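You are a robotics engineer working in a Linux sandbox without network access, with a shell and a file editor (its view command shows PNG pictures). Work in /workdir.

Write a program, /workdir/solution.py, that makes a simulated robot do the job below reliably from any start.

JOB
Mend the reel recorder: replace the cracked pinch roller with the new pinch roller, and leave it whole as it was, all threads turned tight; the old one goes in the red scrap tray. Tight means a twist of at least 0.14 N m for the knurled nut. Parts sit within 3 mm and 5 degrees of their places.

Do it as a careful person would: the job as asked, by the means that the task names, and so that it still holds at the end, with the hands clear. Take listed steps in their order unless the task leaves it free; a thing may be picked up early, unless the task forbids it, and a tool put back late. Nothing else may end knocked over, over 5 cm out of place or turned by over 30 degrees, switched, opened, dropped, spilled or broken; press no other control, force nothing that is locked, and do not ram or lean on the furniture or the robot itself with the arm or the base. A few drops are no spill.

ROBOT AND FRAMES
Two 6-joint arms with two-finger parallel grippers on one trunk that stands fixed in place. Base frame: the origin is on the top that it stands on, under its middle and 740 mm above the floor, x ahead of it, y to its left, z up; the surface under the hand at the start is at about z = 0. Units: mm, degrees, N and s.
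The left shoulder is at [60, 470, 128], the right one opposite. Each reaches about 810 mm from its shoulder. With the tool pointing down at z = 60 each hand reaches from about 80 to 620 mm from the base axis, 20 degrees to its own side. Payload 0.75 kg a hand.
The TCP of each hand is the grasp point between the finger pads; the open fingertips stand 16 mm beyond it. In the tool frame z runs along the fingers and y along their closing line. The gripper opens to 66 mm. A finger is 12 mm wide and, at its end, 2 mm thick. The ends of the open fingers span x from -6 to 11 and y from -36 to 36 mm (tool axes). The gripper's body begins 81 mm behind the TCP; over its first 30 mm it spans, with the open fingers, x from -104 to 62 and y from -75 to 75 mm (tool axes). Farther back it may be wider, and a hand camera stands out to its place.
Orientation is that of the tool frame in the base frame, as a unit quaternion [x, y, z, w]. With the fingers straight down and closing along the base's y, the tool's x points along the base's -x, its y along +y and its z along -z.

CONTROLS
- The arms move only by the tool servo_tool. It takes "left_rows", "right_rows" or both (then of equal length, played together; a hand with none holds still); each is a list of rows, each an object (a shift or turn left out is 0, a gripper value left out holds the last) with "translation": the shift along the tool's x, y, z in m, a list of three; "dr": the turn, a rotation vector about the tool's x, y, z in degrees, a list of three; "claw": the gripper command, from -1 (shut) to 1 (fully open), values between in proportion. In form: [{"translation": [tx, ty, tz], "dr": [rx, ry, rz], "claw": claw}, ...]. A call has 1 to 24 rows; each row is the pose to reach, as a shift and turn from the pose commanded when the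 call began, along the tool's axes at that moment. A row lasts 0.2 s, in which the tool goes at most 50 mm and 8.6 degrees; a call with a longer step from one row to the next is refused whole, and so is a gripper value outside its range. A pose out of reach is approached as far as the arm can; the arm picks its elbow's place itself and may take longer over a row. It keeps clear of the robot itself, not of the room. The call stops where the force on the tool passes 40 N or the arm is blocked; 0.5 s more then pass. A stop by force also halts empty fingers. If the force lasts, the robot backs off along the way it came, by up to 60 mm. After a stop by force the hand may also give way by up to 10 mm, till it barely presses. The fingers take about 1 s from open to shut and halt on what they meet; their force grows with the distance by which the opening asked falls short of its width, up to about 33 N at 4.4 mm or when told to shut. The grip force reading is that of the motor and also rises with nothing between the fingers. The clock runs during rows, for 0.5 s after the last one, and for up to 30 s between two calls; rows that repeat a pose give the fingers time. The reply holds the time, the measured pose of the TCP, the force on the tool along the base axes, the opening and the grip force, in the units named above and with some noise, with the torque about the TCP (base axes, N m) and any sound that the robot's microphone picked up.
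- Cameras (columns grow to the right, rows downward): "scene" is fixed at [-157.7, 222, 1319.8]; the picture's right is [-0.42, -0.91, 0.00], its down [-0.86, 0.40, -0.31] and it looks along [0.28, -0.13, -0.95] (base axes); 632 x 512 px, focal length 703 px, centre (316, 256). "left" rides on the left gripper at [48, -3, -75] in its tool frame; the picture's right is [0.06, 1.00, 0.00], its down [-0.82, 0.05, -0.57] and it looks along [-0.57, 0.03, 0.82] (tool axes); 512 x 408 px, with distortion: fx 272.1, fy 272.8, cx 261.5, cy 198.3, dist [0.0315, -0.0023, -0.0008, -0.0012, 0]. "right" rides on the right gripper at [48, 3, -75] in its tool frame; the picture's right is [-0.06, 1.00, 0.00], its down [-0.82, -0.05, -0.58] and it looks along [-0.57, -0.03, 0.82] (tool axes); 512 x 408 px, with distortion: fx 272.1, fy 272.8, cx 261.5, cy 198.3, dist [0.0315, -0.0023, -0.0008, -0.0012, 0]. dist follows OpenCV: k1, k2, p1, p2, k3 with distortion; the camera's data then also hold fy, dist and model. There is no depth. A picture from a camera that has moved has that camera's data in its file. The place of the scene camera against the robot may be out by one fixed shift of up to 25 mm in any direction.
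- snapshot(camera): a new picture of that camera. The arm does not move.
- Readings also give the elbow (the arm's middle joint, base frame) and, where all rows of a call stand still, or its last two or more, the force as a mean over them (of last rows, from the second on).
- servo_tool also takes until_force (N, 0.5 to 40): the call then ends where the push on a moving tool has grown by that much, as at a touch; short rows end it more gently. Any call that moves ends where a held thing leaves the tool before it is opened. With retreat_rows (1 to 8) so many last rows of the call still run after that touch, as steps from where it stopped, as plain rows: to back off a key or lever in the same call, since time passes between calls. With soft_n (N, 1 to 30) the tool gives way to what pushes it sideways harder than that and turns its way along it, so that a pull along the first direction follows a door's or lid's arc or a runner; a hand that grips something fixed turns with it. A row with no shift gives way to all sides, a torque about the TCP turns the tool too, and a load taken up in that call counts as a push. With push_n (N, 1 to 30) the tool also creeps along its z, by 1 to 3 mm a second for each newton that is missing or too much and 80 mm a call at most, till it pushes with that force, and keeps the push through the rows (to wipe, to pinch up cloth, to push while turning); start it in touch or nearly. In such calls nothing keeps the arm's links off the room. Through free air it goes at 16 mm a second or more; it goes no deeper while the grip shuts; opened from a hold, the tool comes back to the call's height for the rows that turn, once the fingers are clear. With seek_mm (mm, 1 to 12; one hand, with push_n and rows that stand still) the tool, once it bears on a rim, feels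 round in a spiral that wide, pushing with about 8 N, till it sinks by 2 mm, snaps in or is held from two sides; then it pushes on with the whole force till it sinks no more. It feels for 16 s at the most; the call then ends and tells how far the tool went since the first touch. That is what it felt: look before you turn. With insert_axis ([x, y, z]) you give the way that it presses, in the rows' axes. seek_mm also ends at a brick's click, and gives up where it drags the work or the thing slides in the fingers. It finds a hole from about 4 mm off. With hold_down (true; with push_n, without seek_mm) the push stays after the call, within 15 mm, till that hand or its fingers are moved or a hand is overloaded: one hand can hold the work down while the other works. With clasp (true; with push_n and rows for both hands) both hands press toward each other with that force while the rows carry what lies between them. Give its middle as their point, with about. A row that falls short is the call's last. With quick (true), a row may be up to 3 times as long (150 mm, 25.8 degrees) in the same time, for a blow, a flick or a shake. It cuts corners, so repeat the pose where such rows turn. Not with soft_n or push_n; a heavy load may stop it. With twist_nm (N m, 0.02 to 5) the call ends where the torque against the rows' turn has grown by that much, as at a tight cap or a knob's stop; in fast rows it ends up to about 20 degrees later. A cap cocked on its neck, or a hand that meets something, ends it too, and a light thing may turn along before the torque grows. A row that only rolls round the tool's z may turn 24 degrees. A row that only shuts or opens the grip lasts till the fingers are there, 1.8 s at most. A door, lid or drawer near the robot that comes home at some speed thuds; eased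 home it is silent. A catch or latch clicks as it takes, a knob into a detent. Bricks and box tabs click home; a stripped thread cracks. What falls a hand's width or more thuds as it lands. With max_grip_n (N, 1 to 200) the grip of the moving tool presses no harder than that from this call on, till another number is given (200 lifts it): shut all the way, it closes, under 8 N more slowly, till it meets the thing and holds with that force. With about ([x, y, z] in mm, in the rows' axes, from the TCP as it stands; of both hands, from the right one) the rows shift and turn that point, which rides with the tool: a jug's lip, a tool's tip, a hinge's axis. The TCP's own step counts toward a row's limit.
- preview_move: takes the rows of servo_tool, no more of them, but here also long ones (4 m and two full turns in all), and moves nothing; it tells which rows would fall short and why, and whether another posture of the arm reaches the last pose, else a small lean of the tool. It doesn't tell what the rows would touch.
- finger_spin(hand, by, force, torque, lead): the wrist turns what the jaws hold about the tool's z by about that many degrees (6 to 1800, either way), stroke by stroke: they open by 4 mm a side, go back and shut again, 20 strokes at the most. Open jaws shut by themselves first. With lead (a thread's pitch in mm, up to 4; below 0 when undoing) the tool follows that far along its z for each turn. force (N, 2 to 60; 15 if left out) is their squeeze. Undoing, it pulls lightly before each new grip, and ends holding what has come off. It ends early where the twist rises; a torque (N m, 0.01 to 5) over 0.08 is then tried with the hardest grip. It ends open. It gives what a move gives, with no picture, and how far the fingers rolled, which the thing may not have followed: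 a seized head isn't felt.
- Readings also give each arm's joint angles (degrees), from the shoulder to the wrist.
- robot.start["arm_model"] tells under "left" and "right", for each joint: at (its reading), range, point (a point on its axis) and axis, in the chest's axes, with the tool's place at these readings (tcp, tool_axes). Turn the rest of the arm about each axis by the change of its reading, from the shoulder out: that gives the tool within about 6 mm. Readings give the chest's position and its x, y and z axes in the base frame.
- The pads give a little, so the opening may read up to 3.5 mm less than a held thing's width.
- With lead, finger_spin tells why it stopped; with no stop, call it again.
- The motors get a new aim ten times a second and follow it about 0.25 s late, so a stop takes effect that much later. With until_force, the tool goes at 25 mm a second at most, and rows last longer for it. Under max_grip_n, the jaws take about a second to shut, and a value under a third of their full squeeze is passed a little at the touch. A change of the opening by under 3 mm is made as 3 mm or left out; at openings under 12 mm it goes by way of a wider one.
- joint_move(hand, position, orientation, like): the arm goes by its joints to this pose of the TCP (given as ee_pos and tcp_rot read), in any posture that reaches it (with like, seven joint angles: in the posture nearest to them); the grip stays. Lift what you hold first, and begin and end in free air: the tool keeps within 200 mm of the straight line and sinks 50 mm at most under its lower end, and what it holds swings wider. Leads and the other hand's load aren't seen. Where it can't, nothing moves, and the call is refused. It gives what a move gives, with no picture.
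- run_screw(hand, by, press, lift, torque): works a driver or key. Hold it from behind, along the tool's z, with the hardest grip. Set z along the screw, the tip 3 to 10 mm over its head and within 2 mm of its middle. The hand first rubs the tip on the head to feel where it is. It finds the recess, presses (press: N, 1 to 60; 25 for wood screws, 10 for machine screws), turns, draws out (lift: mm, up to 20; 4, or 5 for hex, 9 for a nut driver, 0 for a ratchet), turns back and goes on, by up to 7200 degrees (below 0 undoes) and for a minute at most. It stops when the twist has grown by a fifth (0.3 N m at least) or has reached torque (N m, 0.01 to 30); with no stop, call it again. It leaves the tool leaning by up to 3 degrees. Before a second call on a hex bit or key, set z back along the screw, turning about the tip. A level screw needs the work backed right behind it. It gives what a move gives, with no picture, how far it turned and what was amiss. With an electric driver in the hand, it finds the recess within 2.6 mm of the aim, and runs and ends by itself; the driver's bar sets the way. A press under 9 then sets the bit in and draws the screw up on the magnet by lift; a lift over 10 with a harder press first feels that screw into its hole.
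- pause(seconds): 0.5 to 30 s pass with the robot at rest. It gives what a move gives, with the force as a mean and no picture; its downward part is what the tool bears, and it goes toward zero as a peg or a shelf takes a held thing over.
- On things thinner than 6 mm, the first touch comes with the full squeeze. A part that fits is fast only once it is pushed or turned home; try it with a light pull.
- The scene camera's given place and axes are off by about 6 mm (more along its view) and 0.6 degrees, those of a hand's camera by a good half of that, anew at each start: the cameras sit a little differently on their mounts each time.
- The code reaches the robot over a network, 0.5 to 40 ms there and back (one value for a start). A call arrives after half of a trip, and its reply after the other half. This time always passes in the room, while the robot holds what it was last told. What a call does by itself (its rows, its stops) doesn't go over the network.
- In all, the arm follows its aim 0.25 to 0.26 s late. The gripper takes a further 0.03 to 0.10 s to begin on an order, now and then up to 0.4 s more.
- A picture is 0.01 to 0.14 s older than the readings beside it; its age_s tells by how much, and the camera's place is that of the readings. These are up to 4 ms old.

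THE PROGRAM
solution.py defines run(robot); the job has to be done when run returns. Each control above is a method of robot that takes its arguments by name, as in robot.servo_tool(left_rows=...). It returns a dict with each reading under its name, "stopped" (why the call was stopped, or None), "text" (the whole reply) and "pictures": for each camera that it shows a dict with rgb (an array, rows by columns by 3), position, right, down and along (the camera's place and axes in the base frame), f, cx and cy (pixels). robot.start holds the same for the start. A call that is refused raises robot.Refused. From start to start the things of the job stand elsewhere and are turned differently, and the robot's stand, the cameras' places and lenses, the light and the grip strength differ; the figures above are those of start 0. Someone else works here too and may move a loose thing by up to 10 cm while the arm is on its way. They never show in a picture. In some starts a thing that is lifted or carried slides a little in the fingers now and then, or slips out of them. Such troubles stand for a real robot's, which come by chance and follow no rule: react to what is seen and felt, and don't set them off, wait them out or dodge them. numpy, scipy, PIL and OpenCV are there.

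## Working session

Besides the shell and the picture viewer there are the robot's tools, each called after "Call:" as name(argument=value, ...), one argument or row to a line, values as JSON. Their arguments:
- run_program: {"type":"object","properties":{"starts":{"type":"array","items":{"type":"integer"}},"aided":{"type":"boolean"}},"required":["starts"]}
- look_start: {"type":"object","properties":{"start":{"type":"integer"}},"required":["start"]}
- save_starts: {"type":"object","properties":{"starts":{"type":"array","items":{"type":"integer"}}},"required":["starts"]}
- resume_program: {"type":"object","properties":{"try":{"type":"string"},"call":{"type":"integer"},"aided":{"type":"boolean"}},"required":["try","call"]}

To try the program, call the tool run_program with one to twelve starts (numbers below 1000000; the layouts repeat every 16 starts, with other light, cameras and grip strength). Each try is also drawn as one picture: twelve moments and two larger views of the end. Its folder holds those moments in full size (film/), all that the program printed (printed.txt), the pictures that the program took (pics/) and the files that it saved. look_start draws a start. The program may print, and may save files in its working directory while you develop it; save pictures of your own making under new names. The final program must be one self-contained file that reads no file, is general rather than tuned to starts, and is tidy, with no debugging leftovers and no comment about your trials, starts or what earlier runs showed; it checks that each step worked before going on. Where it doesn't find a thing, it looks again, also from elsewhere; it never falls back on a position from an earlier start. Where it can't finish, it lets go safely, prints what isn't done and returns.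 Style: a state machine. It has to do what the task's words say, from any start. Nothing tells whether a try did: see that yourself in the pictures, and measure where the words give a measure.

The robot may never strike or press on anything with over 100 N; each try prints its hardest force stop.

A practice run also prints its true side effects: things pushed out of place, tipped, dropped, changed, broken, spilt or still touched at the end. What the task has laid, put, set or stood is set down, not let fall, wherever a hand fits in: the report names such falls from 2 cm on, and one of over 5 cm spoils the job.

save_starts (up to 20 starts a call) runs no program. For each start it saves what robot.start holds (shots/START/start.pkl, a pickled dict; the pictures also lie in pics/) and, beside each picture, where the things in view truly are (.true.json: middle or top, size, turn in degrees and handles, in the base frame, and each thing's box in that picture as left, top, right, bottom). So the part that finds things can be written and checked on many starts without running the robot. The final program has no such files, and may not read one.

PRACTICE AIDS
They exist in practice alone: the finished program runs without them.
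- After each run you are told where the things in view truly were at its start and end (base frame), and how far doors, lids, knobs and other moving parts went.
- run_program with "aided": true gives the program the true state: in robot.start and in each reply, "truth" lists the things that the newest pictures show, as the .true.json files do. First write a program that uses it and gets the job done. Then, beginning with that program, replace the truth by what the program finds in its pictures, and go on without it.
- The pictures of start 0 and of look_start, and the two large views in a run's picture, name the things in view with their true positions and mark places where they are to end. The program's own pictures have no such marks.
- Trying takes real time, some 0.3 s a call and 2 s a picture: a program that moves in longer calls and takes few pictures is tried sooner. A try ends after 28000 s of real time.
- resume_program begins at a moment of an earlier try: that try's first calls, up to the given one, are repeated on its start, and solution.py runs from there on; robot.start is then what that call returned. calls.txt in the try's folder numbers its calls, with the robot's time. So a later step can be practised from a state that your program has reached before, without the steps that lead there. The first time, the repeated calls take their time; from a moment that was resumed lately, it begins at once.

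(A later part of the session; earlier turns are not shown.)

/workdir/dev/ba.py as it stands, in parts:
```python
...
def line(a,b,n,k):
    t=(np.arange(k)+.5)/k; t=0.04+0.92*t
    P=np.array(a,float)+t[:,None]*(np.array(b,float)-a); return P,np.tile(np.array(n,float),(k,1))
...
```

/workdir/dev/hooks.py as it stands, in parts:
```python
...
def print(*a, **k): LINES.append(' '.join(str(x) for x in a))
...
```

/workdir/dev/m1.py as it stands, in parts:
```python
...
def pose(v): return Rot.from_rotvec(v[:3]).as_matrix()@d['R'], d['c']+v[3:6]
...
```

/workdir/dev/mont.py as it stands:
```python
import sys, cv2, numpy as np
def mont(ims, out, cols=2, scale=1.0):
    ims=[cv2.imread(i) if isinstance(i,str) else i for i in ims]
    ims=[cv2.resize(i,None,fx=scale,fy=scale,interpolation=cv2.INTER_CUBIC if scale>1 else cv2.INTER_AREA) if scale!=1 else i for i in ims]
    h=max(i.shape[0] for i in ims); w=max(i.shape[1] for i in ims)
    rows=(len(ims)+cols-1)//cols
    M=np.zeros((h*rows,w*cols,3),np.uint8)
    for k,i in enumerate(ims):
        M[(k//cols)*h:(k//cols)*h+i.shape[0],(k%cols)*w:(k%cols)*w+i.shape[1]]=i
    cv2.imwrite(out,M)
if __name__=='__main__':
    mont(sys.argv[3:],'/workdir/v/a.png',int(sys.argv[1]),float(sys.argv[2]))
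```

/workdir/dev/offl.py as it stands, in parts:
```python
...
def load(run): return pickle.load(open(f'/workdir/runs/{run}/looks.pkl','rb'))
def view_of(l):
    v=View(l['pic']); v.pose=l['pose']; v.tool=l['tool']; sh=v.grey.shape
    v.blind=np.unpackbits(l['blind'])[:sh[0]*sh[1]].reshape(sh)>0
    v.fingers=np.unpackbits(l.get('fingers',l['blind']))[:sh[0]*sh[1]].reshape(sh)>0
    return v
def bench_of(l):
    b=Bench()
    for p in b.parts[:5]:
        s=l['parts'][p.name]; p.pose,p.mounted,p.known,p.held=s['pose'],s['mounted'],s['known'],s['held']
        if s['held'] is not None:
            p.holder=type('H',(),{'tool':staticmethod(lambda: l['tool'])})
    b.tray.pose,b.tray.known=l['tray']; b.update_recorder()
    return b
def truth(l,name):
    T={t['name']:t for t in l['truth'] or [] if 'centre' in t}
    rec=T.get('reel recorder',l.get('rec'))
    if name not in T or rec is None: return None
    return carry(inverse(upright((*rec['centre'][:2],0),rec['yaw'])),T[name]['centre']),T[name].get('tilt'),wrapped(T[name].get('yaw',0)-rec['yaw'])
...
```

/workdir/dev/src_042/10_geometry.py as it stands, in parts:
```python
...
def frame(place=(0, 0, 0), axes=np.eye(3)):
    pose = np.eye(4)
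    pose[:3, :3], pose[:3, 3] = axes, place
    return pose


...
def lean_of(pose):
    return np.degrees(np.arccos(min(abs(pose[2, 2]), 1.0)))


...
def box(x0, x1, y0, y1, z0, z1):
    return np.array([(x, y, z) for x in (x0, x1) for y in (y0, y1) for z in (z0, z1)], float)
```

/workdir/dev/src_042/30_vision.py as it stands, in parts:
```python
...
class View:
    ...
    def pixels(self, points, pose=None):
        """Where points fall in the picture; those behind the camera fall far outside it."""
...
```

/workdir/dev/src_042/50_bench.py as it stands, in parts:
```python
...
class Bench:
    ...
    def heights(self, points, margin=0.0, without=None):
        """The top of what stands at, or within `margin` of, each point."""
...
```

Call:
run_program(
  starts=[0,1,2,3,4,5,6,7,8,9,10,11],
  aided=true,
)

```text
start 0: the program ran to its end; ended at 87 s after 58 calls; force stops 0; side effects: none; picture: runs/043_start0/film.png
truly, at the start (base frame, mm): reel recorder middle [207.0, 6.0, 58.0], turned -98.0 degrees; new pinch roller middle [177.0, 202.0, 19.0], turned -98.0 degrees; head cover middle [165.0, 12.0, 90.0], turned -98.0 degrees; red scrap tray top [135.0, -206.0, 16.0], turned -98.0 degrees; recorder leaflet middle [553.0, 101.0, 133.0], turned -90.0 degrees; recorder project board middle [225.0, 4.0, 6.0], turned -98.0 degrees; red scrap tray middle [135.0, -206.0, 22.0], turned -98.0 degrees
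truly, at the end (base frame, mm): reel recorder middle [207.0, 6.0, 58.0], turned -98.0 degrees; new pinch roller middle [177.0, 202.0, 19.0], turned -98.0 degrees; dust washer middle [159.0, -11.0, 91.0], turned -98.0 degrees; knurled nut middle [159.0, -11.0, 101.0], turned -98.0 degrees; head cover middle [189.0, -76.0, 97.0], turned -97.0 degrees; cracked pinch roller middle [159.0, -11.0, 81.0], turned -98.0 degrees; red scrap tray top [135.0, -206.0, 16.0], turned -98.0 degrees; red scrap tray middle [135.0, -206.0, 22.0], turned -98.0 degrees; recorder project board middle [225.0, 4.0, 6.0], turned -98.0 degrees; orange t-shirt middle [420.0, 544.0, 39.0], its own corners (two of the hem, then the upper outer ends) [[415.0, 463.0, 6.0], [397.0, 539.0, 5.0], [518.0, 560.0, 5.0], [347.0, 483.0, 7.0]], the middle of its top edge [473.0, 636.0, 6.0], 17% lying open; wash tub middle [430.0, 535.0, 43.0], turned -90.0 degrees; recorder leaflet middle [553.0, 101.0, 133.0], turned -90.0 degrees
drop 0 ckpt 50 looks to 58 last [111.6  28.1] true (array([83.7, -6.4, 97. ]), 17, 1.0) [117.0, 45.0, 47.0]

start 1: the program ran to its end; ended at 91 s after 62 calls; force stops 0; side effects: none; picture: runs/043_start1/film.png
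truly, at the start (base frame, mm): reel recorder middle [204.0, -60.0, 58.0], turned -90.0 degrees; new pinch roller middle [148.0, 130.0, 19.0], turned -90.0 degrees; head cover middle [161.0, -60.0, 90.0], turned -90.0 degrees; red scrap tray top [161.0, -280.0, 16.0], turned -90.0 degrees; orange t-shirt middle [470.0, 494.0, 39.0], its own corners (two of the hem, then the upper outer ends) [[465.0, 413.0, 6.0], [447.0, 489.0, 5.0], [568.0, 510.0, 5.0], [397.0, 433.0, 7.0]], the middle of its top edge [523.0, 586.0, 6.0], 17% lying open; wash tub middle [480.0, 485.0, 43.0], turned -90.0 degrees; red scrap tray middle [161.0, -280.0, 22.0], turned -90.0 degrees; recorder leaflet middle [552.0, 113.0, 133.0], turned -101.0 degrees
truly, at the end (base frame, mm): reel recorder middle [204.0, -60.0, 58.0], turned -90.0 degrees; new pinch roller middle [148.0, 130.0, 19.0], turned -90.0 degrees; dust washer middle [158.0, -84.0, 91.0], turned -90.0 degrees; knurled nut middle [158.0, -84.0, 101.0], turned -90.0 degrees; head cover middle [203.0, -111.0, 101.0], turned -103.0 degrees; cracked pinch roller middle [158.0, -84.0, 81.0], turned -90.0 degrees; red scrap tray top [161.0, -280.0, 16.0], turned -90.0 degrees; recorder project board middle [222.0, -60.0, 6.0], turned -90.0 degrees; red scrap tray middle [161.0, -280.0, 22.0], turned -90.0 degrees; orange t-shirt middle [470.0, 494.0, 39.0], its own corners (two of the hem, then the upper outer ends) [[465.0, 413.0, 6.0], [447.0, 489.0, 5.0], [568.0, 510.0, 5.0], [397.0, 433.0, 7.0]], the middle of its top edge [523.0, 586.0, 6.0], 17% lying open; wash tub middle [480.0, 485.0, 43.0], turned -90.0 degrees; recorder leaflet middle [552.0, 113.0, 133.0], turned -101.0 degrees
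drop 0 ckpt 54 looks to 62 last [77.4  3.3] true (array([ 51.,  -1., 101.]), 90, -13.0) [117.0, 45.0, 47.0]

start 2: the program ran to its end; ended at 82 s after 56 calls; force stops 0; side effects: none; picture: runs/043_start2/film.png
truly, at the start (base frame, mm): reel recorder middle [210.0, -28.0, 58.0], turned -91.0 degrees; new pinch roller middle [157.0, 163.0, 19.0], turned -91.0 degrees; head cover middle [167.0, -27.0, 90.0], turned -91.0 degrees; red scrap tray top [164.0, -247.0, 16.0], turned -91.0 degrees; recorder leaflet middle [495.0, 108.0, 133.0], turned -91.0 degrees; red scrap tray middle [164.0, -247.0, 22.0], turned -91.0 degrees; recorder project board middle [228.0, -28.0, 6.0], turned -91.0 degrees
truly, at the end (base frame, mm): reel recorder middle [210.0, -28.0, 58.0], turned -91.0 degrees; new pinch roller middle [157.0, 163.0, 19.0], turned -91.0 degrees; dust washer middle [164.0, -51.0, 91.0], turned -91.0 degrees; knurled nut middle [163.0, -51.0, 101.0], turned -91.0 degrees; head cover middle [203.0, -94.0, 95.0], turned -97.0 degrees; cracked pinch roller middle [164.0, -51.0, 81.0], turned -91.0 degrees; red scrap tray top [164.0, -247.0, 16.0], turned -91.0 degrees; red scrap tray middle [164.0, -247.0, 22.0], turned -91.0 degrees; recorder project board middle [228.0, -28.0, 6.0], turned -91.0 degrees; orange t-shirt middle [420.0, 544.0, 39.0], its own corners (two of the hem, then the upper outer ends) [[416.0, 463.0, 6.0], [397.0, 539.0, 5.0], [518.0, 560.0, 5.0], [347.0, 483.0, 7.0]], the middle of its top edge [473.0, 636.0, 6.0], 17% lying open; wash tub middle [430.0, 535.0, 43.0], turned -90.0 degrees; recorder leaflet middle [495.0, 108.0, 133.0], turned -91.0 degrees
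drop 0 ckpt 48 looks to 56 last [95.2 15. ] true (array([66.1, -5.8, 95. ]), 17, -6.0) [117.0, 45.0, 47.0]

start 3: the program ran to its end; ended at 83 s after 56 calls; force stops 0; side effects: none; picture: runs/043_start3/film.png
truly, at the start (base frame, mm): reel recorder middle [259.0, -4.0, 58.0], turned -79.0 degrees; new pinch roller middle [168.0, 172.0, 19.0], turned -79.0 degrees; head cover middle [217.0, -12.0, 90.0], turned -79.0 degrees; red scrap tray top [259.0, -228.0, 16.0], turned -79.0 degrees; red scrap tray middle [259.0, -228.0, 22.0], turned -79.0 degrees; recorder project board middle [277.0, -1.0, 6.0], turned -79.0 degrees; recorder leaflet middle [576.0, -60.0, 133.0], turned -91.0 degrees
truly, at the end (base frame, mm): reel recorder middle [259.0, -4.0, 58.0], turned -79.0 degrees; new pinch roller middle [168.0, 172.0, 19.0], turned -79.0 degrees; dust washer middle [218.0, -36.0, 91.0], turned -79.0 degrees; knurled nut middle [218.0, -36.0, 101.0], turned -79.0 degrees; head cover middle [270.0, -39.0, 101.0], turned -76.0 degrees; cracked pinch roller middle [219.0, -36.0, 81.0], turned -79.0 degrees; red scrap tray top [259.0, -228.0, 16.0], turned -79.0 degrees; recorder project board middle [277.0, -1.0, 6.0], turned -79.0 degrees; red scrap tray middle [259.0, -228.0, 22.0], turned -79.0 degrees; orange t-shirt middle [470.0, 544.0, 39.0], its own corners (two of the hem, then the upper outer ends) [[466.0, 463.0, 6.0], [447.0, 539.0, 5.0], [568.0, 560.0, 5.0], [397.0, 483.0, 7.0]], the middle of its top edge [523.0, 636.0, 6.0], 17% lying open; wash tub middle [480.0, 535.0, 43.0], turned -90.0 degrees; recorder leaflet middle [576.0, -60.0, 133.0], turned -91.0 degrees
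drop 0 ckpt 48 looks to 56 last [77.   7.3] true (array([ 36.5,   4.1, 101. ]), 90, 3.0) [117.0, 45.0, 47.0]

start 4: the program ran to its end; ended at 80 s after 54 calls; force stops 0; side effects: none; picture: runs/043_start4/film.png
truly, at the start (base frame, mm): reel recorder middle [252.0, -26.0, 58.0], turned -88.0 degrees; new pinch roller middle [189.0, 162.0, 19.0], turned -88.0 degrees; head cover middle [209.0, -28.0, 90.0], turned -88.0 degrees; red scrap tray top [218.0, -248.0, 16.0], turned -88.0 degrees; red scrap tray middle [218.0, -248.0, 22.0], turned -88.0 degrees; recorder project board middle [270.0, -26.0, 6.0], turned -88.0 degrees; recorder leaflet middle [534.0, 170.0, 133.0], turned -87.0 degrees
truly, at the end (base frame, mm): reel recorder middle [252.0, -26.0, 58.0], turned -88.0 degrees; new pinch roller middle [189.0, 162.0, 19.0], turned -88.0 degrees; dust washer middle [207.0, -52.0, 91.0], turned -88.0 degrees; knurled nut middle [207.0, -52.0, 101.0], turned -88.0 degrees; head cover middle [244.0, -118.0, 98.0], turned -95.0 degrees; cracked pinch roller middle [207.0, -52.0, 81.0], turned -88.0 degrees; red scrap tray top [218.0, -248.0, 16.0], turned -88.0 degrees; red scrap tray middle [218.0, -248.0, 22.0], turned -88.0 degrees; recorder project board middle [270.0, -26.0, 6.0], turned -88.0 degrees; orange t-shirt middle [420.0, 544.0, 39.0], its own corners (two of the hem, then the upper outer ends) [[416.0, 463.0, 6.0], [397.0, 539.0, 5.0], [518.0, 560.0, 5.0], [347.0, 483.0, 7.0]], the middle of its top edge [473.0, 636.0, 6.0], 17% lying open; wash tub middle [430.0, 535.0, 43.0], turned -90.0 degrees; recorder leaflet middle [534.0, 170.0, 133.0], turned -87.0 degrees
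drop 0 ckpt 46 looks to 54 last [113.   28.2] true (array([ 91.7, -11.2,  98. ]), 16, -7.0) [117.0, 45.0, 47.0]

start 5: the program ran to its end; ended at 86 s after 57 calls; force stops 0; side effects: none; picture: runs/043_start5/film.png
truly, at the start (base frame, mm): reel recorder middle [231.0, -46.0, 58.0], turned -82.0 degrees; new pinch roller middle [147.0, 134.0, 19.0], turned -82.0 degrees; head cover middle [189.0, -52.0, 90.0], turned -82.0 degrees; red scrap tray top [221.0, -269.0, 16.0], turned -82.0 degrees; recorder project board middle [249.0, -43.0, 6.0], turned -82.0 degrees; red scrap tray middle [221.0, -269.0, 22.0], turned -82.0 degrees; recorder leaflet middle [585.0, 61.0, 133.0], turned -85.0 degrees
truly, at the end (base frame, mm): reel recorder middle [231.0, -46.0, 58.0], turned -82.0 degrees; new pinch roller middle [147.0, 134.0, 19.0], turned -82.0 degrees; dust washer middle [189.0, -76.0, 91.0], turned -82.0 degrees; knurled nut middle [189.0, -76.0, 101.0], turned -82.0 degrees; head cover middle [294.0, -302.0, 36.0], turned 92.0 degrees; cracked pinch roller middle [189.0, -76.0, 81.0], turned -82.0 degrees; red scrap tray top [221.0, -269.0, 16.0], turned -82.0 degrees; red scrap tray middle [221.0, -269.0, 22.0], turned -82.0 degrees; recorder project board middle [249.0, -43.0, 6.0], turned -82.0 degrees; orange t-shirt middle [470.0, 444.0, 39.0], its own corners (two of the hem, then the upper outer ends) [[465.0, 363.0, 6.0], [447.0, 439.0, 5.0], [568.0, 460.0, 5.0], [397.0, 383.0, 7.0]], the middle of its top edge [523.0, 536.0, 6.0], 17% lying open; wash tub middle [480.0, 435.0, 43.0], turned -90.0 degrees
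drop 0 ckpt 49 looks to 57 last [152.9  50.9] true (array([262.3,  26.8,  36. ]), 180, 174.0) [117.0, 45.0, 47.0]

start 6: the program ran to its end; ended at 86 s after 59 calls; force stops 0; side effects: none; picture: runs/043_start6/film.png
truly, at the start (base frame, mm): reel recorder middle [206.0, -46.0, 58.0], turned -97.0 degrees; new pinch roller middle [171.0, 149.0, 19.0], turned -96.0 degrees; head cover middle [164.0, -42.0, 90.0], turned -97.0 degrees; red scrap tray top [140.0, -260.0, 16.0], turned -96.0 degrees; recorder project board middle [224.0, -48.0, 6.0], turned -96.0 degrees; red scrap tray middle [140.0, -260.0, 22.0], turned -96.0 degrees; recorder leaflet middle [598.0, 48.0, 133.0], turned -90.0 degrees
truly, at the end (base frame, mm): reel recorder middle [206.0, -46.0, 58.0], turned -97.0 degrees; new pinch roller middle [171.0, 149.0, 19.0], turned -97.0 degrees; dust washer middle [158.0, -65.0, 91.0], turned -96.0 degrees; knurled nut middle [158.0, -65.0, 101.0], turned -97.0 degrees; head cover middle [200.0, -79.0, 101.0], turned -103.0 degrees; cracked pinch roller middle [158.0, -65.0, 81.0], turned -97.0 degrees; red scrap tray top [140.0, -260.0, 16.0], turned -97.0 degrees; recorder project board middle [224.0, -48.0, 6.0], turned -97.0 degrees; red scrap tray middle [140.0, -260.0, 22.0], turned -97.0 degrees; orange t-shirt middle [470.0, 494.0, 39.0], its own corners (two of the hem, then the upper outer ends) [[465.0, 413.0, 6.0], [447.0, 489.0, 5.0], [568.0, 510.0, 5.0], [397.0, 433.0, 7.0]], the middle of its top edge [523.0, 586.0, 6.0], 17% lying open; wash tub middle [480.0, 485.0, 43.0], turned -90.0 degrees
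drop 0 ckpt 51 looks to 59 last [56.8 -7.1] true (array([ 33.5,  -1.9, 101. ]), 90, -6.0) [117.0, 45.0, 47.0]

start 7: the program ran to its end; ended at 84 s after 57 calls; force stops 0; side effects: none; picture: runs/043_start7/film.png
truly, at the start (base frame, mm): reel recorder middle [229.0, 40.0, 58.0], turned -80.0 degrees; new pinch roller middle [139.0, 217.0, 19.0], turned -80.0 degrees; head cover middle [186.0, 33.0, 90.0], turned -80.0 degrees; red scrap tray top [226.0, -184.0, 16.0], turned -80.0 degrees; red scrap tray middle [226.0, -184.0, 22.0], turned -80.0 degrees; recorder project board middle [246.0, 43.0, 6.0], turned -80.0 degrees; recorder leaflet middle [553.0, 179.0, 133.0], turned -93.0 degrees
truly, at the end (base frame, mm): reel recorder middle [229.0, 40.0, 58.0], turned -80.0 degrees; new pinch roller middle [139.0, 217.0, 19.0], turned -80.0 degrees; dust washer middle [188.0, 9.0, 91.0], turned -80.0 degrees; knurled nut middle [188.0, 9.0, 101.0], turned -80.0 degrees; head cover middle [233.0, -33.0, 96.0], turned -83.0 degrees; cracked pinch roller middle [188.0, 9.0, 81.0], turned -80.0 degrees; red scrap tray top [226.0, -184.0, 16.0], turned -80.0 degrees; red scrap tray middle [226.0, -184.0, 22.0], turned -80.0 degrees; recorder project board middle [246.0, 43.0, 6.0], turned -80.0 degrees; orange t-shirt middle [470.0, 544.0, 39.0], its own corners (two of the hem, then the upper outer ends) [[465.0, 463.0, 6.0], [447.0, 539.0, 5.0], [568.0, 560.0, 5.0], [397.0, 483.0, 7.0]], the middle of its top edge [523.0, 636.0, 6.0], 17% lying open; wash tub middle [480.0, 535.0, 43.0], turned -90.0 degrees; recorder leaflet middle [553.0, 179.0, 133.0], turned -93.0 degrees
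drop 0 ckpt 49 looks to 57 last [114.4  28.7] true (array([72.6, -8.7, 96. ]), 20, -3.0) [117.0, 45.0, 47.0]

start 8: the program ran to its end; ended at 86 s after 58 calls; force stops 0; side effects: none; picture: runs/043_start8/film.png
truly, at the start (base frame, mm): reel recorder middle [246.0, -3.0, 58.0], turned -77.0 degrees; new pinch roller middle [147.0, 168.0, 19.0], turned -77.0 degrees; head cover middle [204.0, -13.0, 90.0], turned -77.0 degrees; red scrap tray top [256.0, -227.0, 16.0], turned -77.0 degrees; red scrap tray middle [256.0, -227.0, 22.0], turned -77.0 degrees; recorder project board middle [264.0, 1.0, 6.0], turned -77.0 degrees; recorder leaflet middle [590.0, -16.0, 133.0], turned -95.0 degrees
truly, at the end (base frame, mm): reel recorder middle [246.0, -3.0, 58.0], turned -77.0 degrees; new pinch roller middle [147.0, 168.0, 19.0], turned -77.0 degrees; dust washer middle [207.0, -37.0, 91.0], turned -77.0 degrees; knurled nut middle [207.0, -37.0, 101.0], turned -77.0 degrees; head cover middle [254.0, -59.0, 95.0], turned -96.0 degrees; cracked pinch roller middle [207.0, -37.0, 81.0], turned -77.0 degrees; red scrap tray top [256.0, -227.0, 16.0], turned -77.0 degrees; red scrap tray middle [256.0, -227.0, 22.0], turned -77.0 degrees; recorder project board middle [264.0, 1.0, 6.0], turned -77.0 degrees; orange t-shirt middle [470.0, 494.0, 39.0], its own corners (two of the hem, then the upper outer ends) [[465.0, 413.0, 6.0], [447.0, 489.0, 5.0], [568.0, 510.0, 5.0], [397.0, 433.0, 7.0]], the middle of its top edge [523.0, 586.0, 6.0], 17% lying open; wash tub middle [480.0, 485.0, 43.0], turned -90.0 degrees; recorder leaflet middle [590.0, -16.0, 133.0], turned -95.0 degrees
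drop 0 ckpt 50 looks to 58 last [95.6 17. ] true (array([56.4, -4.8, 95. ]), 17, -19.0) [117.0, 45.0, 47.0]

start 9: the program ran to its end; ended at 87 s after 58 calls; force stops 0; side effects: none; picture: runs/043_start9/film.png
truly, at the start (base frame, mm): reel recorder middle [195.0, 11.0, 58.0], turned -94.0 degrees; new pinch roller middle [151.0, 204.0, 19.0], turned -94.0 degrees; head cover middle [152.0, 14.0, 90.0], turned -94.0 degrees; red scrap tray top [138.0, -206.0, 16.0], turned -94.0 degrees; recorder project board middle [213.0, 10.0, 6.0], turned -94.0 degrees; red scrap tray middle [138.0, -206.0, 22.0], turned -94.0 degrees; recorder leaflet middle [563.0, 18.0, 133.0], turned -91.0 degrees; orange t-shirt middle [470.0, 494.0, 39.0], its own corners (two of the hem, then the upper outer ends) [[465.0, 413.0, 6.0], [447.0, 489.0, 5.0], [568.0, 510.0, 5.0], [397.0, 433.0, 7.0]], the middle of its top edge [523.0, 586.0, 6.0], 17% lying open; wash tub middle [480.0, 485.0, 43.0], turned -90.0 degrees
truly, at the end (base frame, mm): reel recorder middle [195.0, 11.0, 58.0], turned -94.0 degrees; new pinch roller middle [151.0, 204.0, 19.0], turned -94.0 degrees; dust washer middle [148.0, -10.0, 91.0], turned -94.0 degrees; knurled nut middle [148.0, -10.0, 101.0], turned -94.0 degrees; head cover middle [191.0, -39.0, 101.0], turned -99.0 degrees; cracked pinch roller middle [148.0, -10.0, 81.0], turned -94.0 degrees; red scrap tray top [138.0, -206.0, 16.0], turned -94.0 degrees; recorder project board middle [213.0, 10.0, 6.0], turned -94.0 degrees; red scrap tray middle [138.0, -206.0, 22.0], turned -94.0 degrees; orange t-shirt middle [470.0, 494.0, 39.0], its own corners (two of the hem, then the upper outer ends) [[465.0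, 413.0, 6.0], [447.0, 489.0, 5.0], [568.0, 510.0, 5.0], [397.0, 433.0, 7.0]], the middle of its top edge [523.0, 586.0, 6.0], 17% lying open; wash tub middle [480.0, 485.0, 43.0], turned -90.0 degrees
drop 0 ckpt 50 looks to 58 last [75.2  3.9] true (array([ 50.2,  -0.5, 101. ]), 90, -5.0) [117.0, 45.0, 47.0]

start 10: the program ran to its end; ended at 87 s after 58 calls; force stops 0; side effects: none; picture: runs/043_start10/film.png
truly, at the start (base frame, mm): reel recorder middle [255.0, 1.0, 58.0], turned -92.0 degrees; new pinch roller middle [203.0, 193.0, 19.0], turned -92.0 degrees; head cover middle [212.0, 3.0, 90.0], turned -92.0 degrees; red scrap tray top [206.0, -217.0, 16.0], turned -92.0 degrees; red scrap tray middle [206.0, -217.0, 22.0], turned -92.0 degrees; recorder project board middle [273.0, 1.0, 6.0], turned -92.0 degrees; recorder leaflet middle [587.0, -63.0, 133.0], turned -95.0 degrees; orange t-shirt middle [470.0, 444.0, 39.0], its own corners (two of the hem, then the upper outer ends) [[465.0, 363.0, 6.0], [447.0, 439.0, 5.0], [568.0, 460.0, 5.0], [397.0, 383.0, 7.0]], the middle of its top edge [523.0, 536.0, 6.0], 17% lying open; wash tub middle [480.0, 435.0, 43.0], turned -90.0 degrees
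truly, at the end (base frame, mm): reel recorder middle [255.0, 1.0, 58.0], turned -92.0 degrees; new pinch roller middle [203.0, 193.0, 19.0], turned -92.0 degrees; dust washer middle [208.0, -21.0, 91.0], turned -92.0 degrees; knurled nut middle [208.0, -21.0, 101.0], turned -92.0 degrees; head cover middle [240.0, -78.0, 98.0], turned -100.0 degrees; cracked pinch roller middle [208.0, -21.0, 81.0], turned -92.0 degrees; red scrap tray top [206.0, -217.0, 16.0], turned -92.0 degrees; red scrap tray middle [206.0, -217.0, 22.0], turned -92.0 degrees; recorder project board middle [273.0, 1.0, 6.0], turned -92.0 degrees; orange t-shirt middle [470.0, 444.0, 39.0], its own corners (two of the hem, then the upper outer ends) [[465.0, 363.0, 6.0], [447.0, 439.0, 5.0], [568.0, 460.0, 5.0], [397.0, 383.0, 7.0]], the middle of its top edge [523.0, 536.0, 6.0], 17% lying open; wash tub middle [480.0, 435.0, 43.0], turned -90.0 degrees; recorder leaflet middle [587.0, -63.0, 133.0], turned -95.0 degrees
drop 0 ckpt 50 looks to 58 last [113.2  27.2] true (array([ 79.5, -12.2,  98. ]), 16, -8.0) [117.0, 45.0, 47.0]

start 11: the program ran to its end; ended at 93 s after 63 calls; force stops 0; side effects: none; picture: runs/043_start11/film.png
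truly, at the start (base frame, mm): reel recorder middle [293.0, -26.0, 58.0], turned -96.0 degrees; new pinch roller middle [257.0, 169.0, 19.0], turned -96.0 degrees; head cover middle [250.0, -22.0, 90.0], turned -96.0 degrees; red scrap tray top [226.0, -240.0, 16.0], turned -96.0 degrees; red scrap tray middle [226.0, -240.0, 22.0], turned -96.0 degrees; recorder project board middle [311.0, -28.0, 6.0], turned -96.0 degrees; recorder leaflet middle [588.0, 28.0, 133.0], turned -89.0 degrees
truly, at the end (base frame, mm): reel recorder middle [293.0, -26.0, 58.0], turned -96.0 degrees; new pinch roller middle [257.0, 169.0, 19.0], turned -96.0 degrees; knurled nut middle [244.0, -45.0, 101.0], turned -96.0 degrees; head cover middle [344.0, -191.0, 70.0], turned -122.0 degrees; cracked pinch roller middle [245.0, -45.0, 81.0], turned -96.0 degrees; red scrap tray top [226.0, -240.0, 16.0], turned -96.0 degrees; red scrap tray middle [226.0, -240.0, 22.0], turned -96.0 degrees; recorder project board middle [311.0, -28.0, 6.0], turned -96.0 degrees; orange t-shirt middle [470.0, 494.0, 39.0], its own corners (two of the hem, then the upper outer ends) [[465.0, 413.0, 6.0], [447.0, 489.0, 5.0], [568.0, 510.0, 5.0], [397.0, 433.0, 7.0]], the middle of its top edge [523.0, 586.0, 6.0], 17% lying open; wash tub middle [480.0, 485.0, 43.0], turned -90.0 degrees; recorder leaflet middle [588.0, 28.0, 133.0], turned -89.0 degrees
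drop 0 ckpt 55 looks to 63 last [190.4  75.8] true (array([158.8,  68. ,  70. ]), 40, -26.0) [117.0, 45.0, 47.0]
```

```bash
cd /workdir/dev; cp final_042.py ../solution.py; python - <<'E'
from offl import *
from mont import mont
ims=[]
for s in range(12):
    L=load(f'043_start{s}')
    for l in (L[-4],):
        im=np.ascontiguousarray(l['pic']['rgb'][...,::-1]); cv2.putText(im,str(s),(4,24),0,.9,(0,255,255),2); ims.append(im)
mont(ims,'/workdir/v/a.png',4,.75)
E
```

```text
(no output)
```

View /workdir/v/a.png

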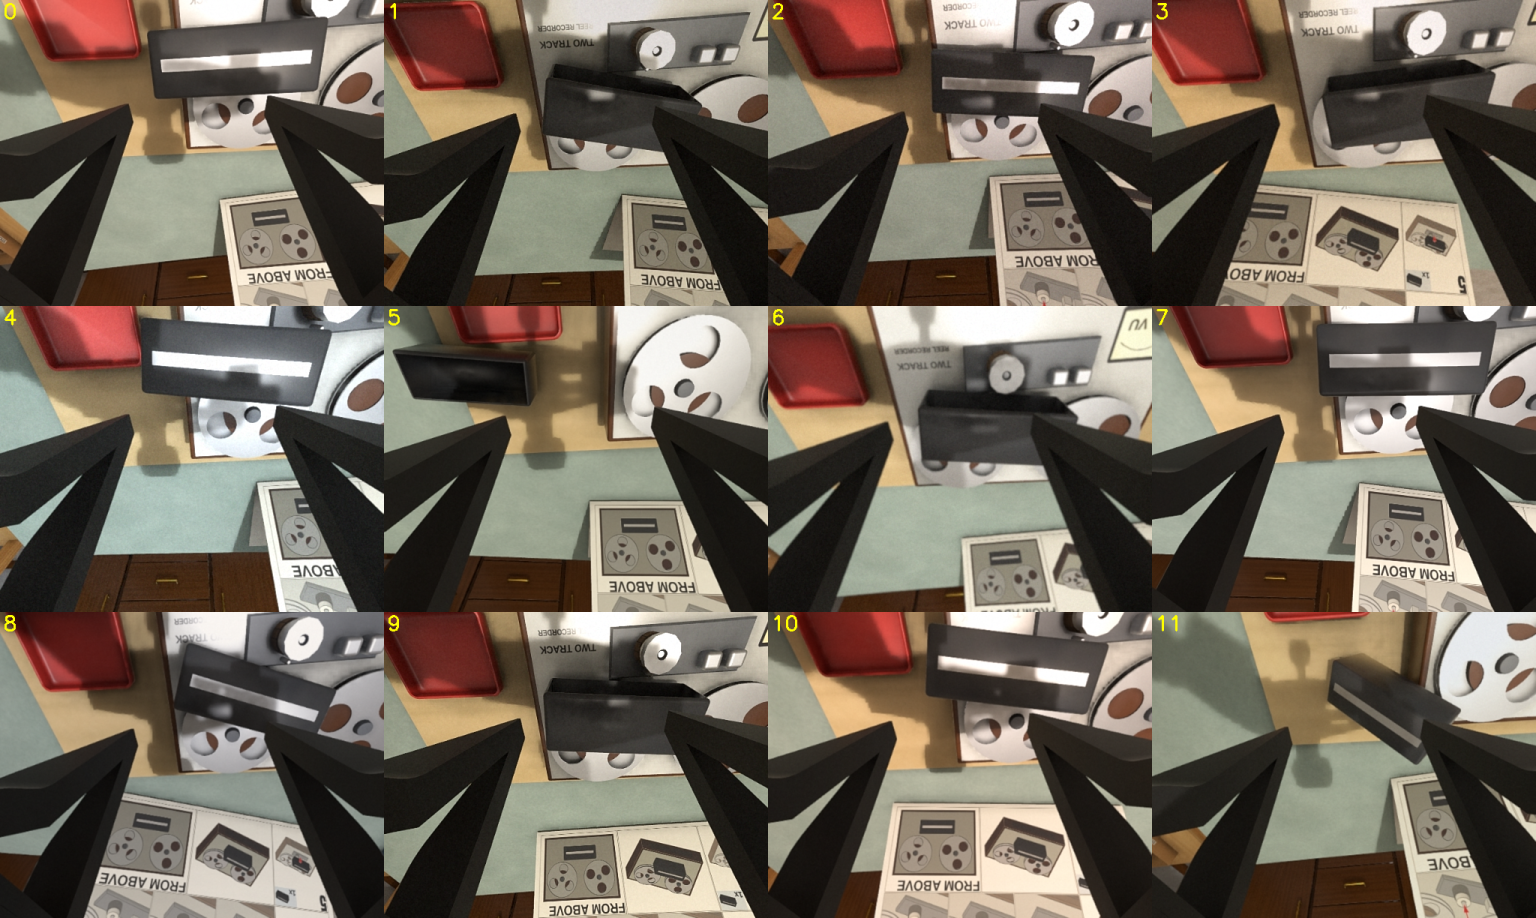

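```bash
cd /workdir/dev; cat > t_box0.py <<'E'
from offl import *
from mont import mont
import pickle
st=pickle.load(open('/workdir/shots/0/start.pkl','rb')); print(st['arm_model']['right']['range'])
def darkness(view):
    rgb=cv2.medianBlur(np.clip(view.rgb,0,255).astype(np.uint8),3).astype(np.float32)
    top=rgb.max(2)
    level=np.median(top[~view.blind])
    return top/level, (rgb.max(2)-rgb.min(2))/level
ims=[]
for s in (1,4,5,6,8,11):
    l=load(f'043_start{s}')[-3]; v=view_of(l); a,c=darkness(v)
    d=np.clip((0.55-a-1.5*c+.1)/0.12,-1,1)*~v.blind
    ims+=[np.ascontiguousarray(l['pic']['rgb'][...,::-1]), cv2.cvtColor((127+127*d).astype(np.uint8),cv2.COLOR_GRAY2BGR)]
mont(ims,'/workdir/v/a.png',4,.7)
E
python t_box0.py
```

```text
[[-175.0, 175.0], [-104.0, 70.0], [0.0, 0.0], [2.0, 178.0], [-175.0, 175.0], [-105.0, 126.0], [-175.0, 175.0]]
```

View /workdir/v/a.png

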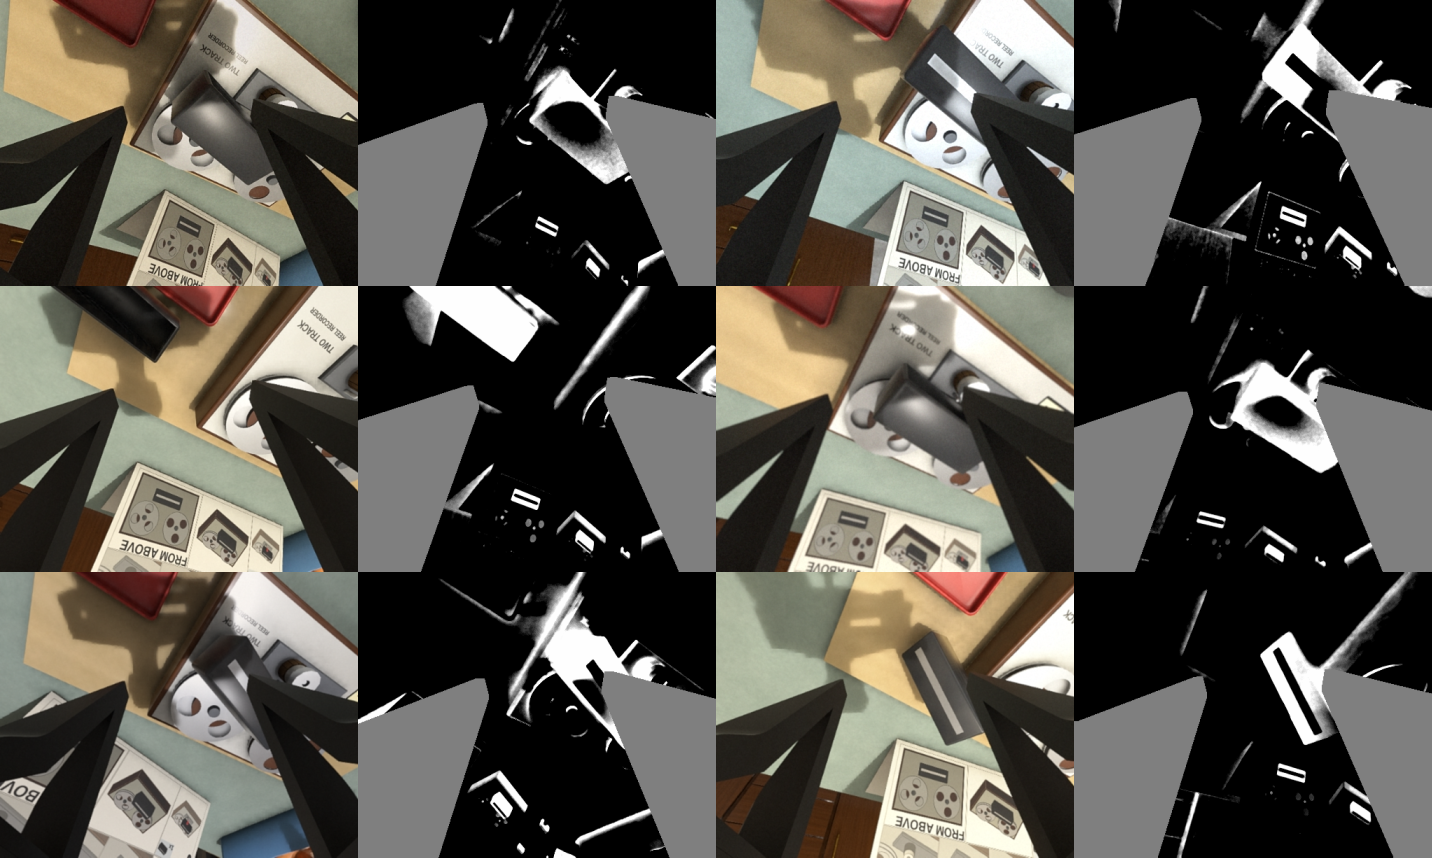

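```bash
cd /workdir/dev; cat > t_box1.py <<'E'
from offl import *
from mont import mont
import time
CORNERS = box(-58.3, 58.3, -22.8, 22.8, -22.8, 22.8)
PAIRS = np.array([(a, b) for a in range(8) for b in range(a) if a ^ b in (1, 2, 4)])
LAM=float(sys.argv[1]) if len(sys.argv)>1 else .02
def fields(view, blurs):
    shown = cv2.erode((~view.blind).astype(np.uint8), np.ones((3, 3), np.uint8))
    shown[[0,-1]]=0; shown[:,[0,-1]]=0
    bright = view.rgb.max(2)
    dark = np.clip((0.7 - (bright + 1.5 * np.ptp(view.rgb, axis=2)) / np.median(bright[shown > 0])) / 0.2, -1, 1) * shown
    down, right = np.gradient(np.log(bright + 15))
    slope = (right + 1j * down) * shown / (np.hypot(right, down) + 0.04)
    return [LAM * np.cumsum(dark, 1) + gaussian_filter(slope, b) * np.sqrt(b) for b in blurs]
def corners(x):
    R = Rotation.from_euler("xyz", x[..., 3:].reshape(-1, 3), degrees=True).as_matrix()
    return CORNERS @ R.transpose(0, 2, 1) + x.reshape(-1, 1, 6)[..., :3]
def flux(view, field, c):
    px = view.pixels(c) @ [1, 1j]
    start, way = px[:, PAIRS[:, 0], None], (px[:, PAIRS[:, 1]] - px[:, PAIRS[:, 0]])[..., None]
    sides = ((px[:, None] - start) * way.conj()).imag
    out = (sides.min(-1) > -1e-6) * 1.0 - (sides.max(-1) < 1e-6)
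    s = start + way * np.linspace(0.04, 0.96, 13)
    f = field[np.clip(np.rint(s.imag), 0, field.shape[0] - 1).astype(int), np.clip(np.rint(s.real), 0, field.shape[1] - 1).astype(int)]
    return np.sum(out * (f.mean(-1) * (-1j * way[..., 0]).conj()).real, 1)
def search_box(views, bench, centre, reach, seed=0):
    rng = np.random.default_rng(seed)
    blurs = (8, 6, 4, 2.5, 1.5, 1)
    F = [fields(v, blurs) for v in views]
    x = rng.uniform(-1, 1, (8000, 6)) * (reach, reach, 0, 45, 45, 90) + (*centre, 0, 0, 0, 0)
    c = corners(x); pts = np.concatenate([c[:, :4] * (1 - t) + c[:, 4:] * t for t in np.linspace(0, 1, 6)], 1)
    x[:, 2] = np.max(bench.heights(pts, 0, bench.cover) - pts[..., 2], 1) - 5
    def score(x, k):
        c = corners(x); return sum(flux(v, f[k], c) for v, f in zip(views, F)).reshape(x.shape[:-1])
    for k, (keep, step) in enumerate(zip((120, 40, 16, 8, 4, 2), (8, 5, 3, 2, 1, .5))):
        x = x[np.argsort(-score(x, k))[:keep]]
        for _ in range(8):
            tries = x[:, None] + rng.normal(0, step, (keep, 1920 // keep // 2 + 8, 6)) * (rng.random((keep, 1920 // keep // 2 + 8, 6)) < .5); tries[:, 0] = x
            s = score(tries, k); x = tries[np.arange(keep), s.argmax(1)]
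    s = score(x, k); return x[s.argmax()], s.max()
if __name__=='__main__':
  ims=[]
  for s in range(12):
    L=load(f'043_start{s}')[-4:]; V=[view_of(l) for l in L]; b=bench_of(L[0]); t=truth(L[0],'head cover')
    for seed in (0,1):
        t0=time.time(); x,sc=search_box(V,b,b.cover.pose[:2,3],140,seed)
        R=Rotation.from_euler('xyz',x[3:],degrees=True).as_matrix()
        print(s,'err',x[:3]-t[0],'ang',x[3:],'tilt %.0f'%lean_of(frame(axes=R)),'true',t[1:],'score %.0f'%sc,'%.1fs'%(time.time()-t0),[l['located'] for l in L])
    im=np.ascontiguousarray(L[0]['pic']['rgb'][...,::-1]); px=V[0].pixels(corners(x)[0]).astype(int)
    for a,c in PAIRS: cv2.line(im,tuple(px[a].tolist()),tuple(px[c].tolist()),(0,255,0),1)
    ims.append(im[:260])
  mont(ims,'/workdir/v/a.png',3,1)
E
python t_box1.py .02
```

```text
0 err [-114.29  -82.22   48.36] ang [-36.76  24.77  47.01] tilt 43 true (17, 1.0) score 15567 2.6s [np.True_, np.True_, np.True_, np.True_]
0 err [ -23.3  -110.6    66.95] ang [-23.61 -43.39 -60.09] tilt 48 true (17, 1.0) score 13519 2.4s [np.True_, np.True_, np.True_, np.True_]
1 err [ 0.97 -4.75  3.59] ang [ 92.63  -4.83 -17.65] tilt 87 true (90, -13.0) score 1941 2.4s [np.True_, np.True_, np.True_, np.True_]
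1 err [ 1.08 -5.59  5.67] ang [  2.12  -7.19 -18.12] tilt 7 true (90, -13.0) score 1939 2.5s [np.True_, np.True_, np.True_, np.True_]
2 err [ 167.52 -138.1    34.15] ang [-12.34  11.17 -56.45] tilt 17 true (17, -6.0) score 21741 2.6s [np.True_, np.True_, np.True_, np.True_]
2 err [ 158.45 -141.33   15.89] ang [-13.45 -17.1  -45.47] tilt 22 true (17, -6.0) score 12232 2.5s [np.True_, np.True_, np.True_, np.True_]
3 err [ 0.54  0.25 -3.17] ang [ 0.54 -0.33  3.02] tilt 1 true (90, 3.0) score 2012 2.6s [np.True_, np.True_, np.True_, np.True_]
3 err [ 0.46  0.33 -3.39] ang [ 0.57 -0.61  2.89] tilt 1 true (90, 3.0) score 2011 2.6s [np.True_, np.True_, np.True_, np.True_]
4 err [   7.11 -195.38   13.68] ang [ 39.8  -22.97 -88.44] tilt 45 true (16, -7.0) score 12752 2.6s [np.True_, np.True_, np.True_, np.True_]
4 err [  28.7  -145.15   41.42] ang [ 16.09   8.2  -81.77] tilt 18 true (16, -7.0) score 22924 2.4s [np.True_, np.True_, np.True_, np.True_]
5 err [-251.33  -82.99  104.29] ang [-34.09  35.57  43.63] tilt 48 true (180, 174.0) score 2960 2.3s [np.True_, np.True_, np.True_, np.True_]
5 err [  37.69 -137.51   64.27] ang [ 12.27 -17.02 -53.54] tilt 21 true (180, 174.0) score 11190 2.2s [np.True_, np.True_, np.True_, np.True_]
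6 err [-0.25 -0.   -3.46] ang [ 1.04 -0.14 -6.9 ] tilt 1 true (90, -6.0) score 2011 2.3s [np.True_, np.True_, np.True_, np.True_]
6 err [-0.17 -0.1  -3.27] ang [ 1.1   0.19 -6.84] tilt 1 true (90, -6.0) score 2013 2.4s [np.True_, np.True_, np.True_, np.True_]
7 err [ 195.44 -143.33   11.92] ang [-14.68   9.15 -61.34] tilt 17 true (20, -3.0) score 19591 2.2s [np.True_, np.True_, np.True_, np.True_]
7 err [ 182.59 -138.88   -0.36] ang [-31.71  41.75  79.34] tilt 51 true (20, -3.0) score 15144 2.3s [np.True_, np.True_, np.True_, np.True_]
8 err [ 176.73 -161.52    2.5 ] ang [-8.16 39.11 84.61] tilt 40 true (17, -19.0) score 22257 2.4s [np.True_, np.True_, np.True_, np.True_]
8 err [ 169.49 -154.39   10.19] ang [27.51 39.82 83.54] tilt 47 true (17, -19.0) score 21002 2.5s [np.True_, np.True_, np.True_, np.True_]
9 err [-2.45 -4.15  2.98] ang [-5.26  8.74  0.09] tilt 10 true (90, -5.0) score 2070 2.4s [np.True_, np.True_, np.True_, np.True_]
9 err [-114.09 -117.4    31.6 ] ang [36.32 22.33 47.41] tilt 42 true (90, -5.0) score 14324 2.3s [np.True_, np.True_, np.True_, np.True_]
10 err [ -26.65 -155.96   67.98] ang [  9.74  -9.19 -67.23] tilt 13 true (16, -8.0) score 21033 2.4s [np.True_, np.True_, np.True_, np.True_]
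10 err [  -6.09 -194.02    5.39] ang [  5.49  -2.02 -85.1 ] tilt 6 true (16, -8.0) score 27381 2.3s [np.True_, np.True_, np.True_, np.True_]
11 err [ -81.91 -115.34   86.2 ] ang [-31.3  -31.8  -95.75] tilt 43 true (40, -26.0) score 15019 2.2s [np.True_, np.True_, np.True_, np.True_]
11 err [-124.59 -105.6    78.11] ang [-34.99 -19.75 -92.04] tilt 40 true (40, -26.0) score 5267 2.2s [np.True_, np.True_, np.True_, np.True_]
```

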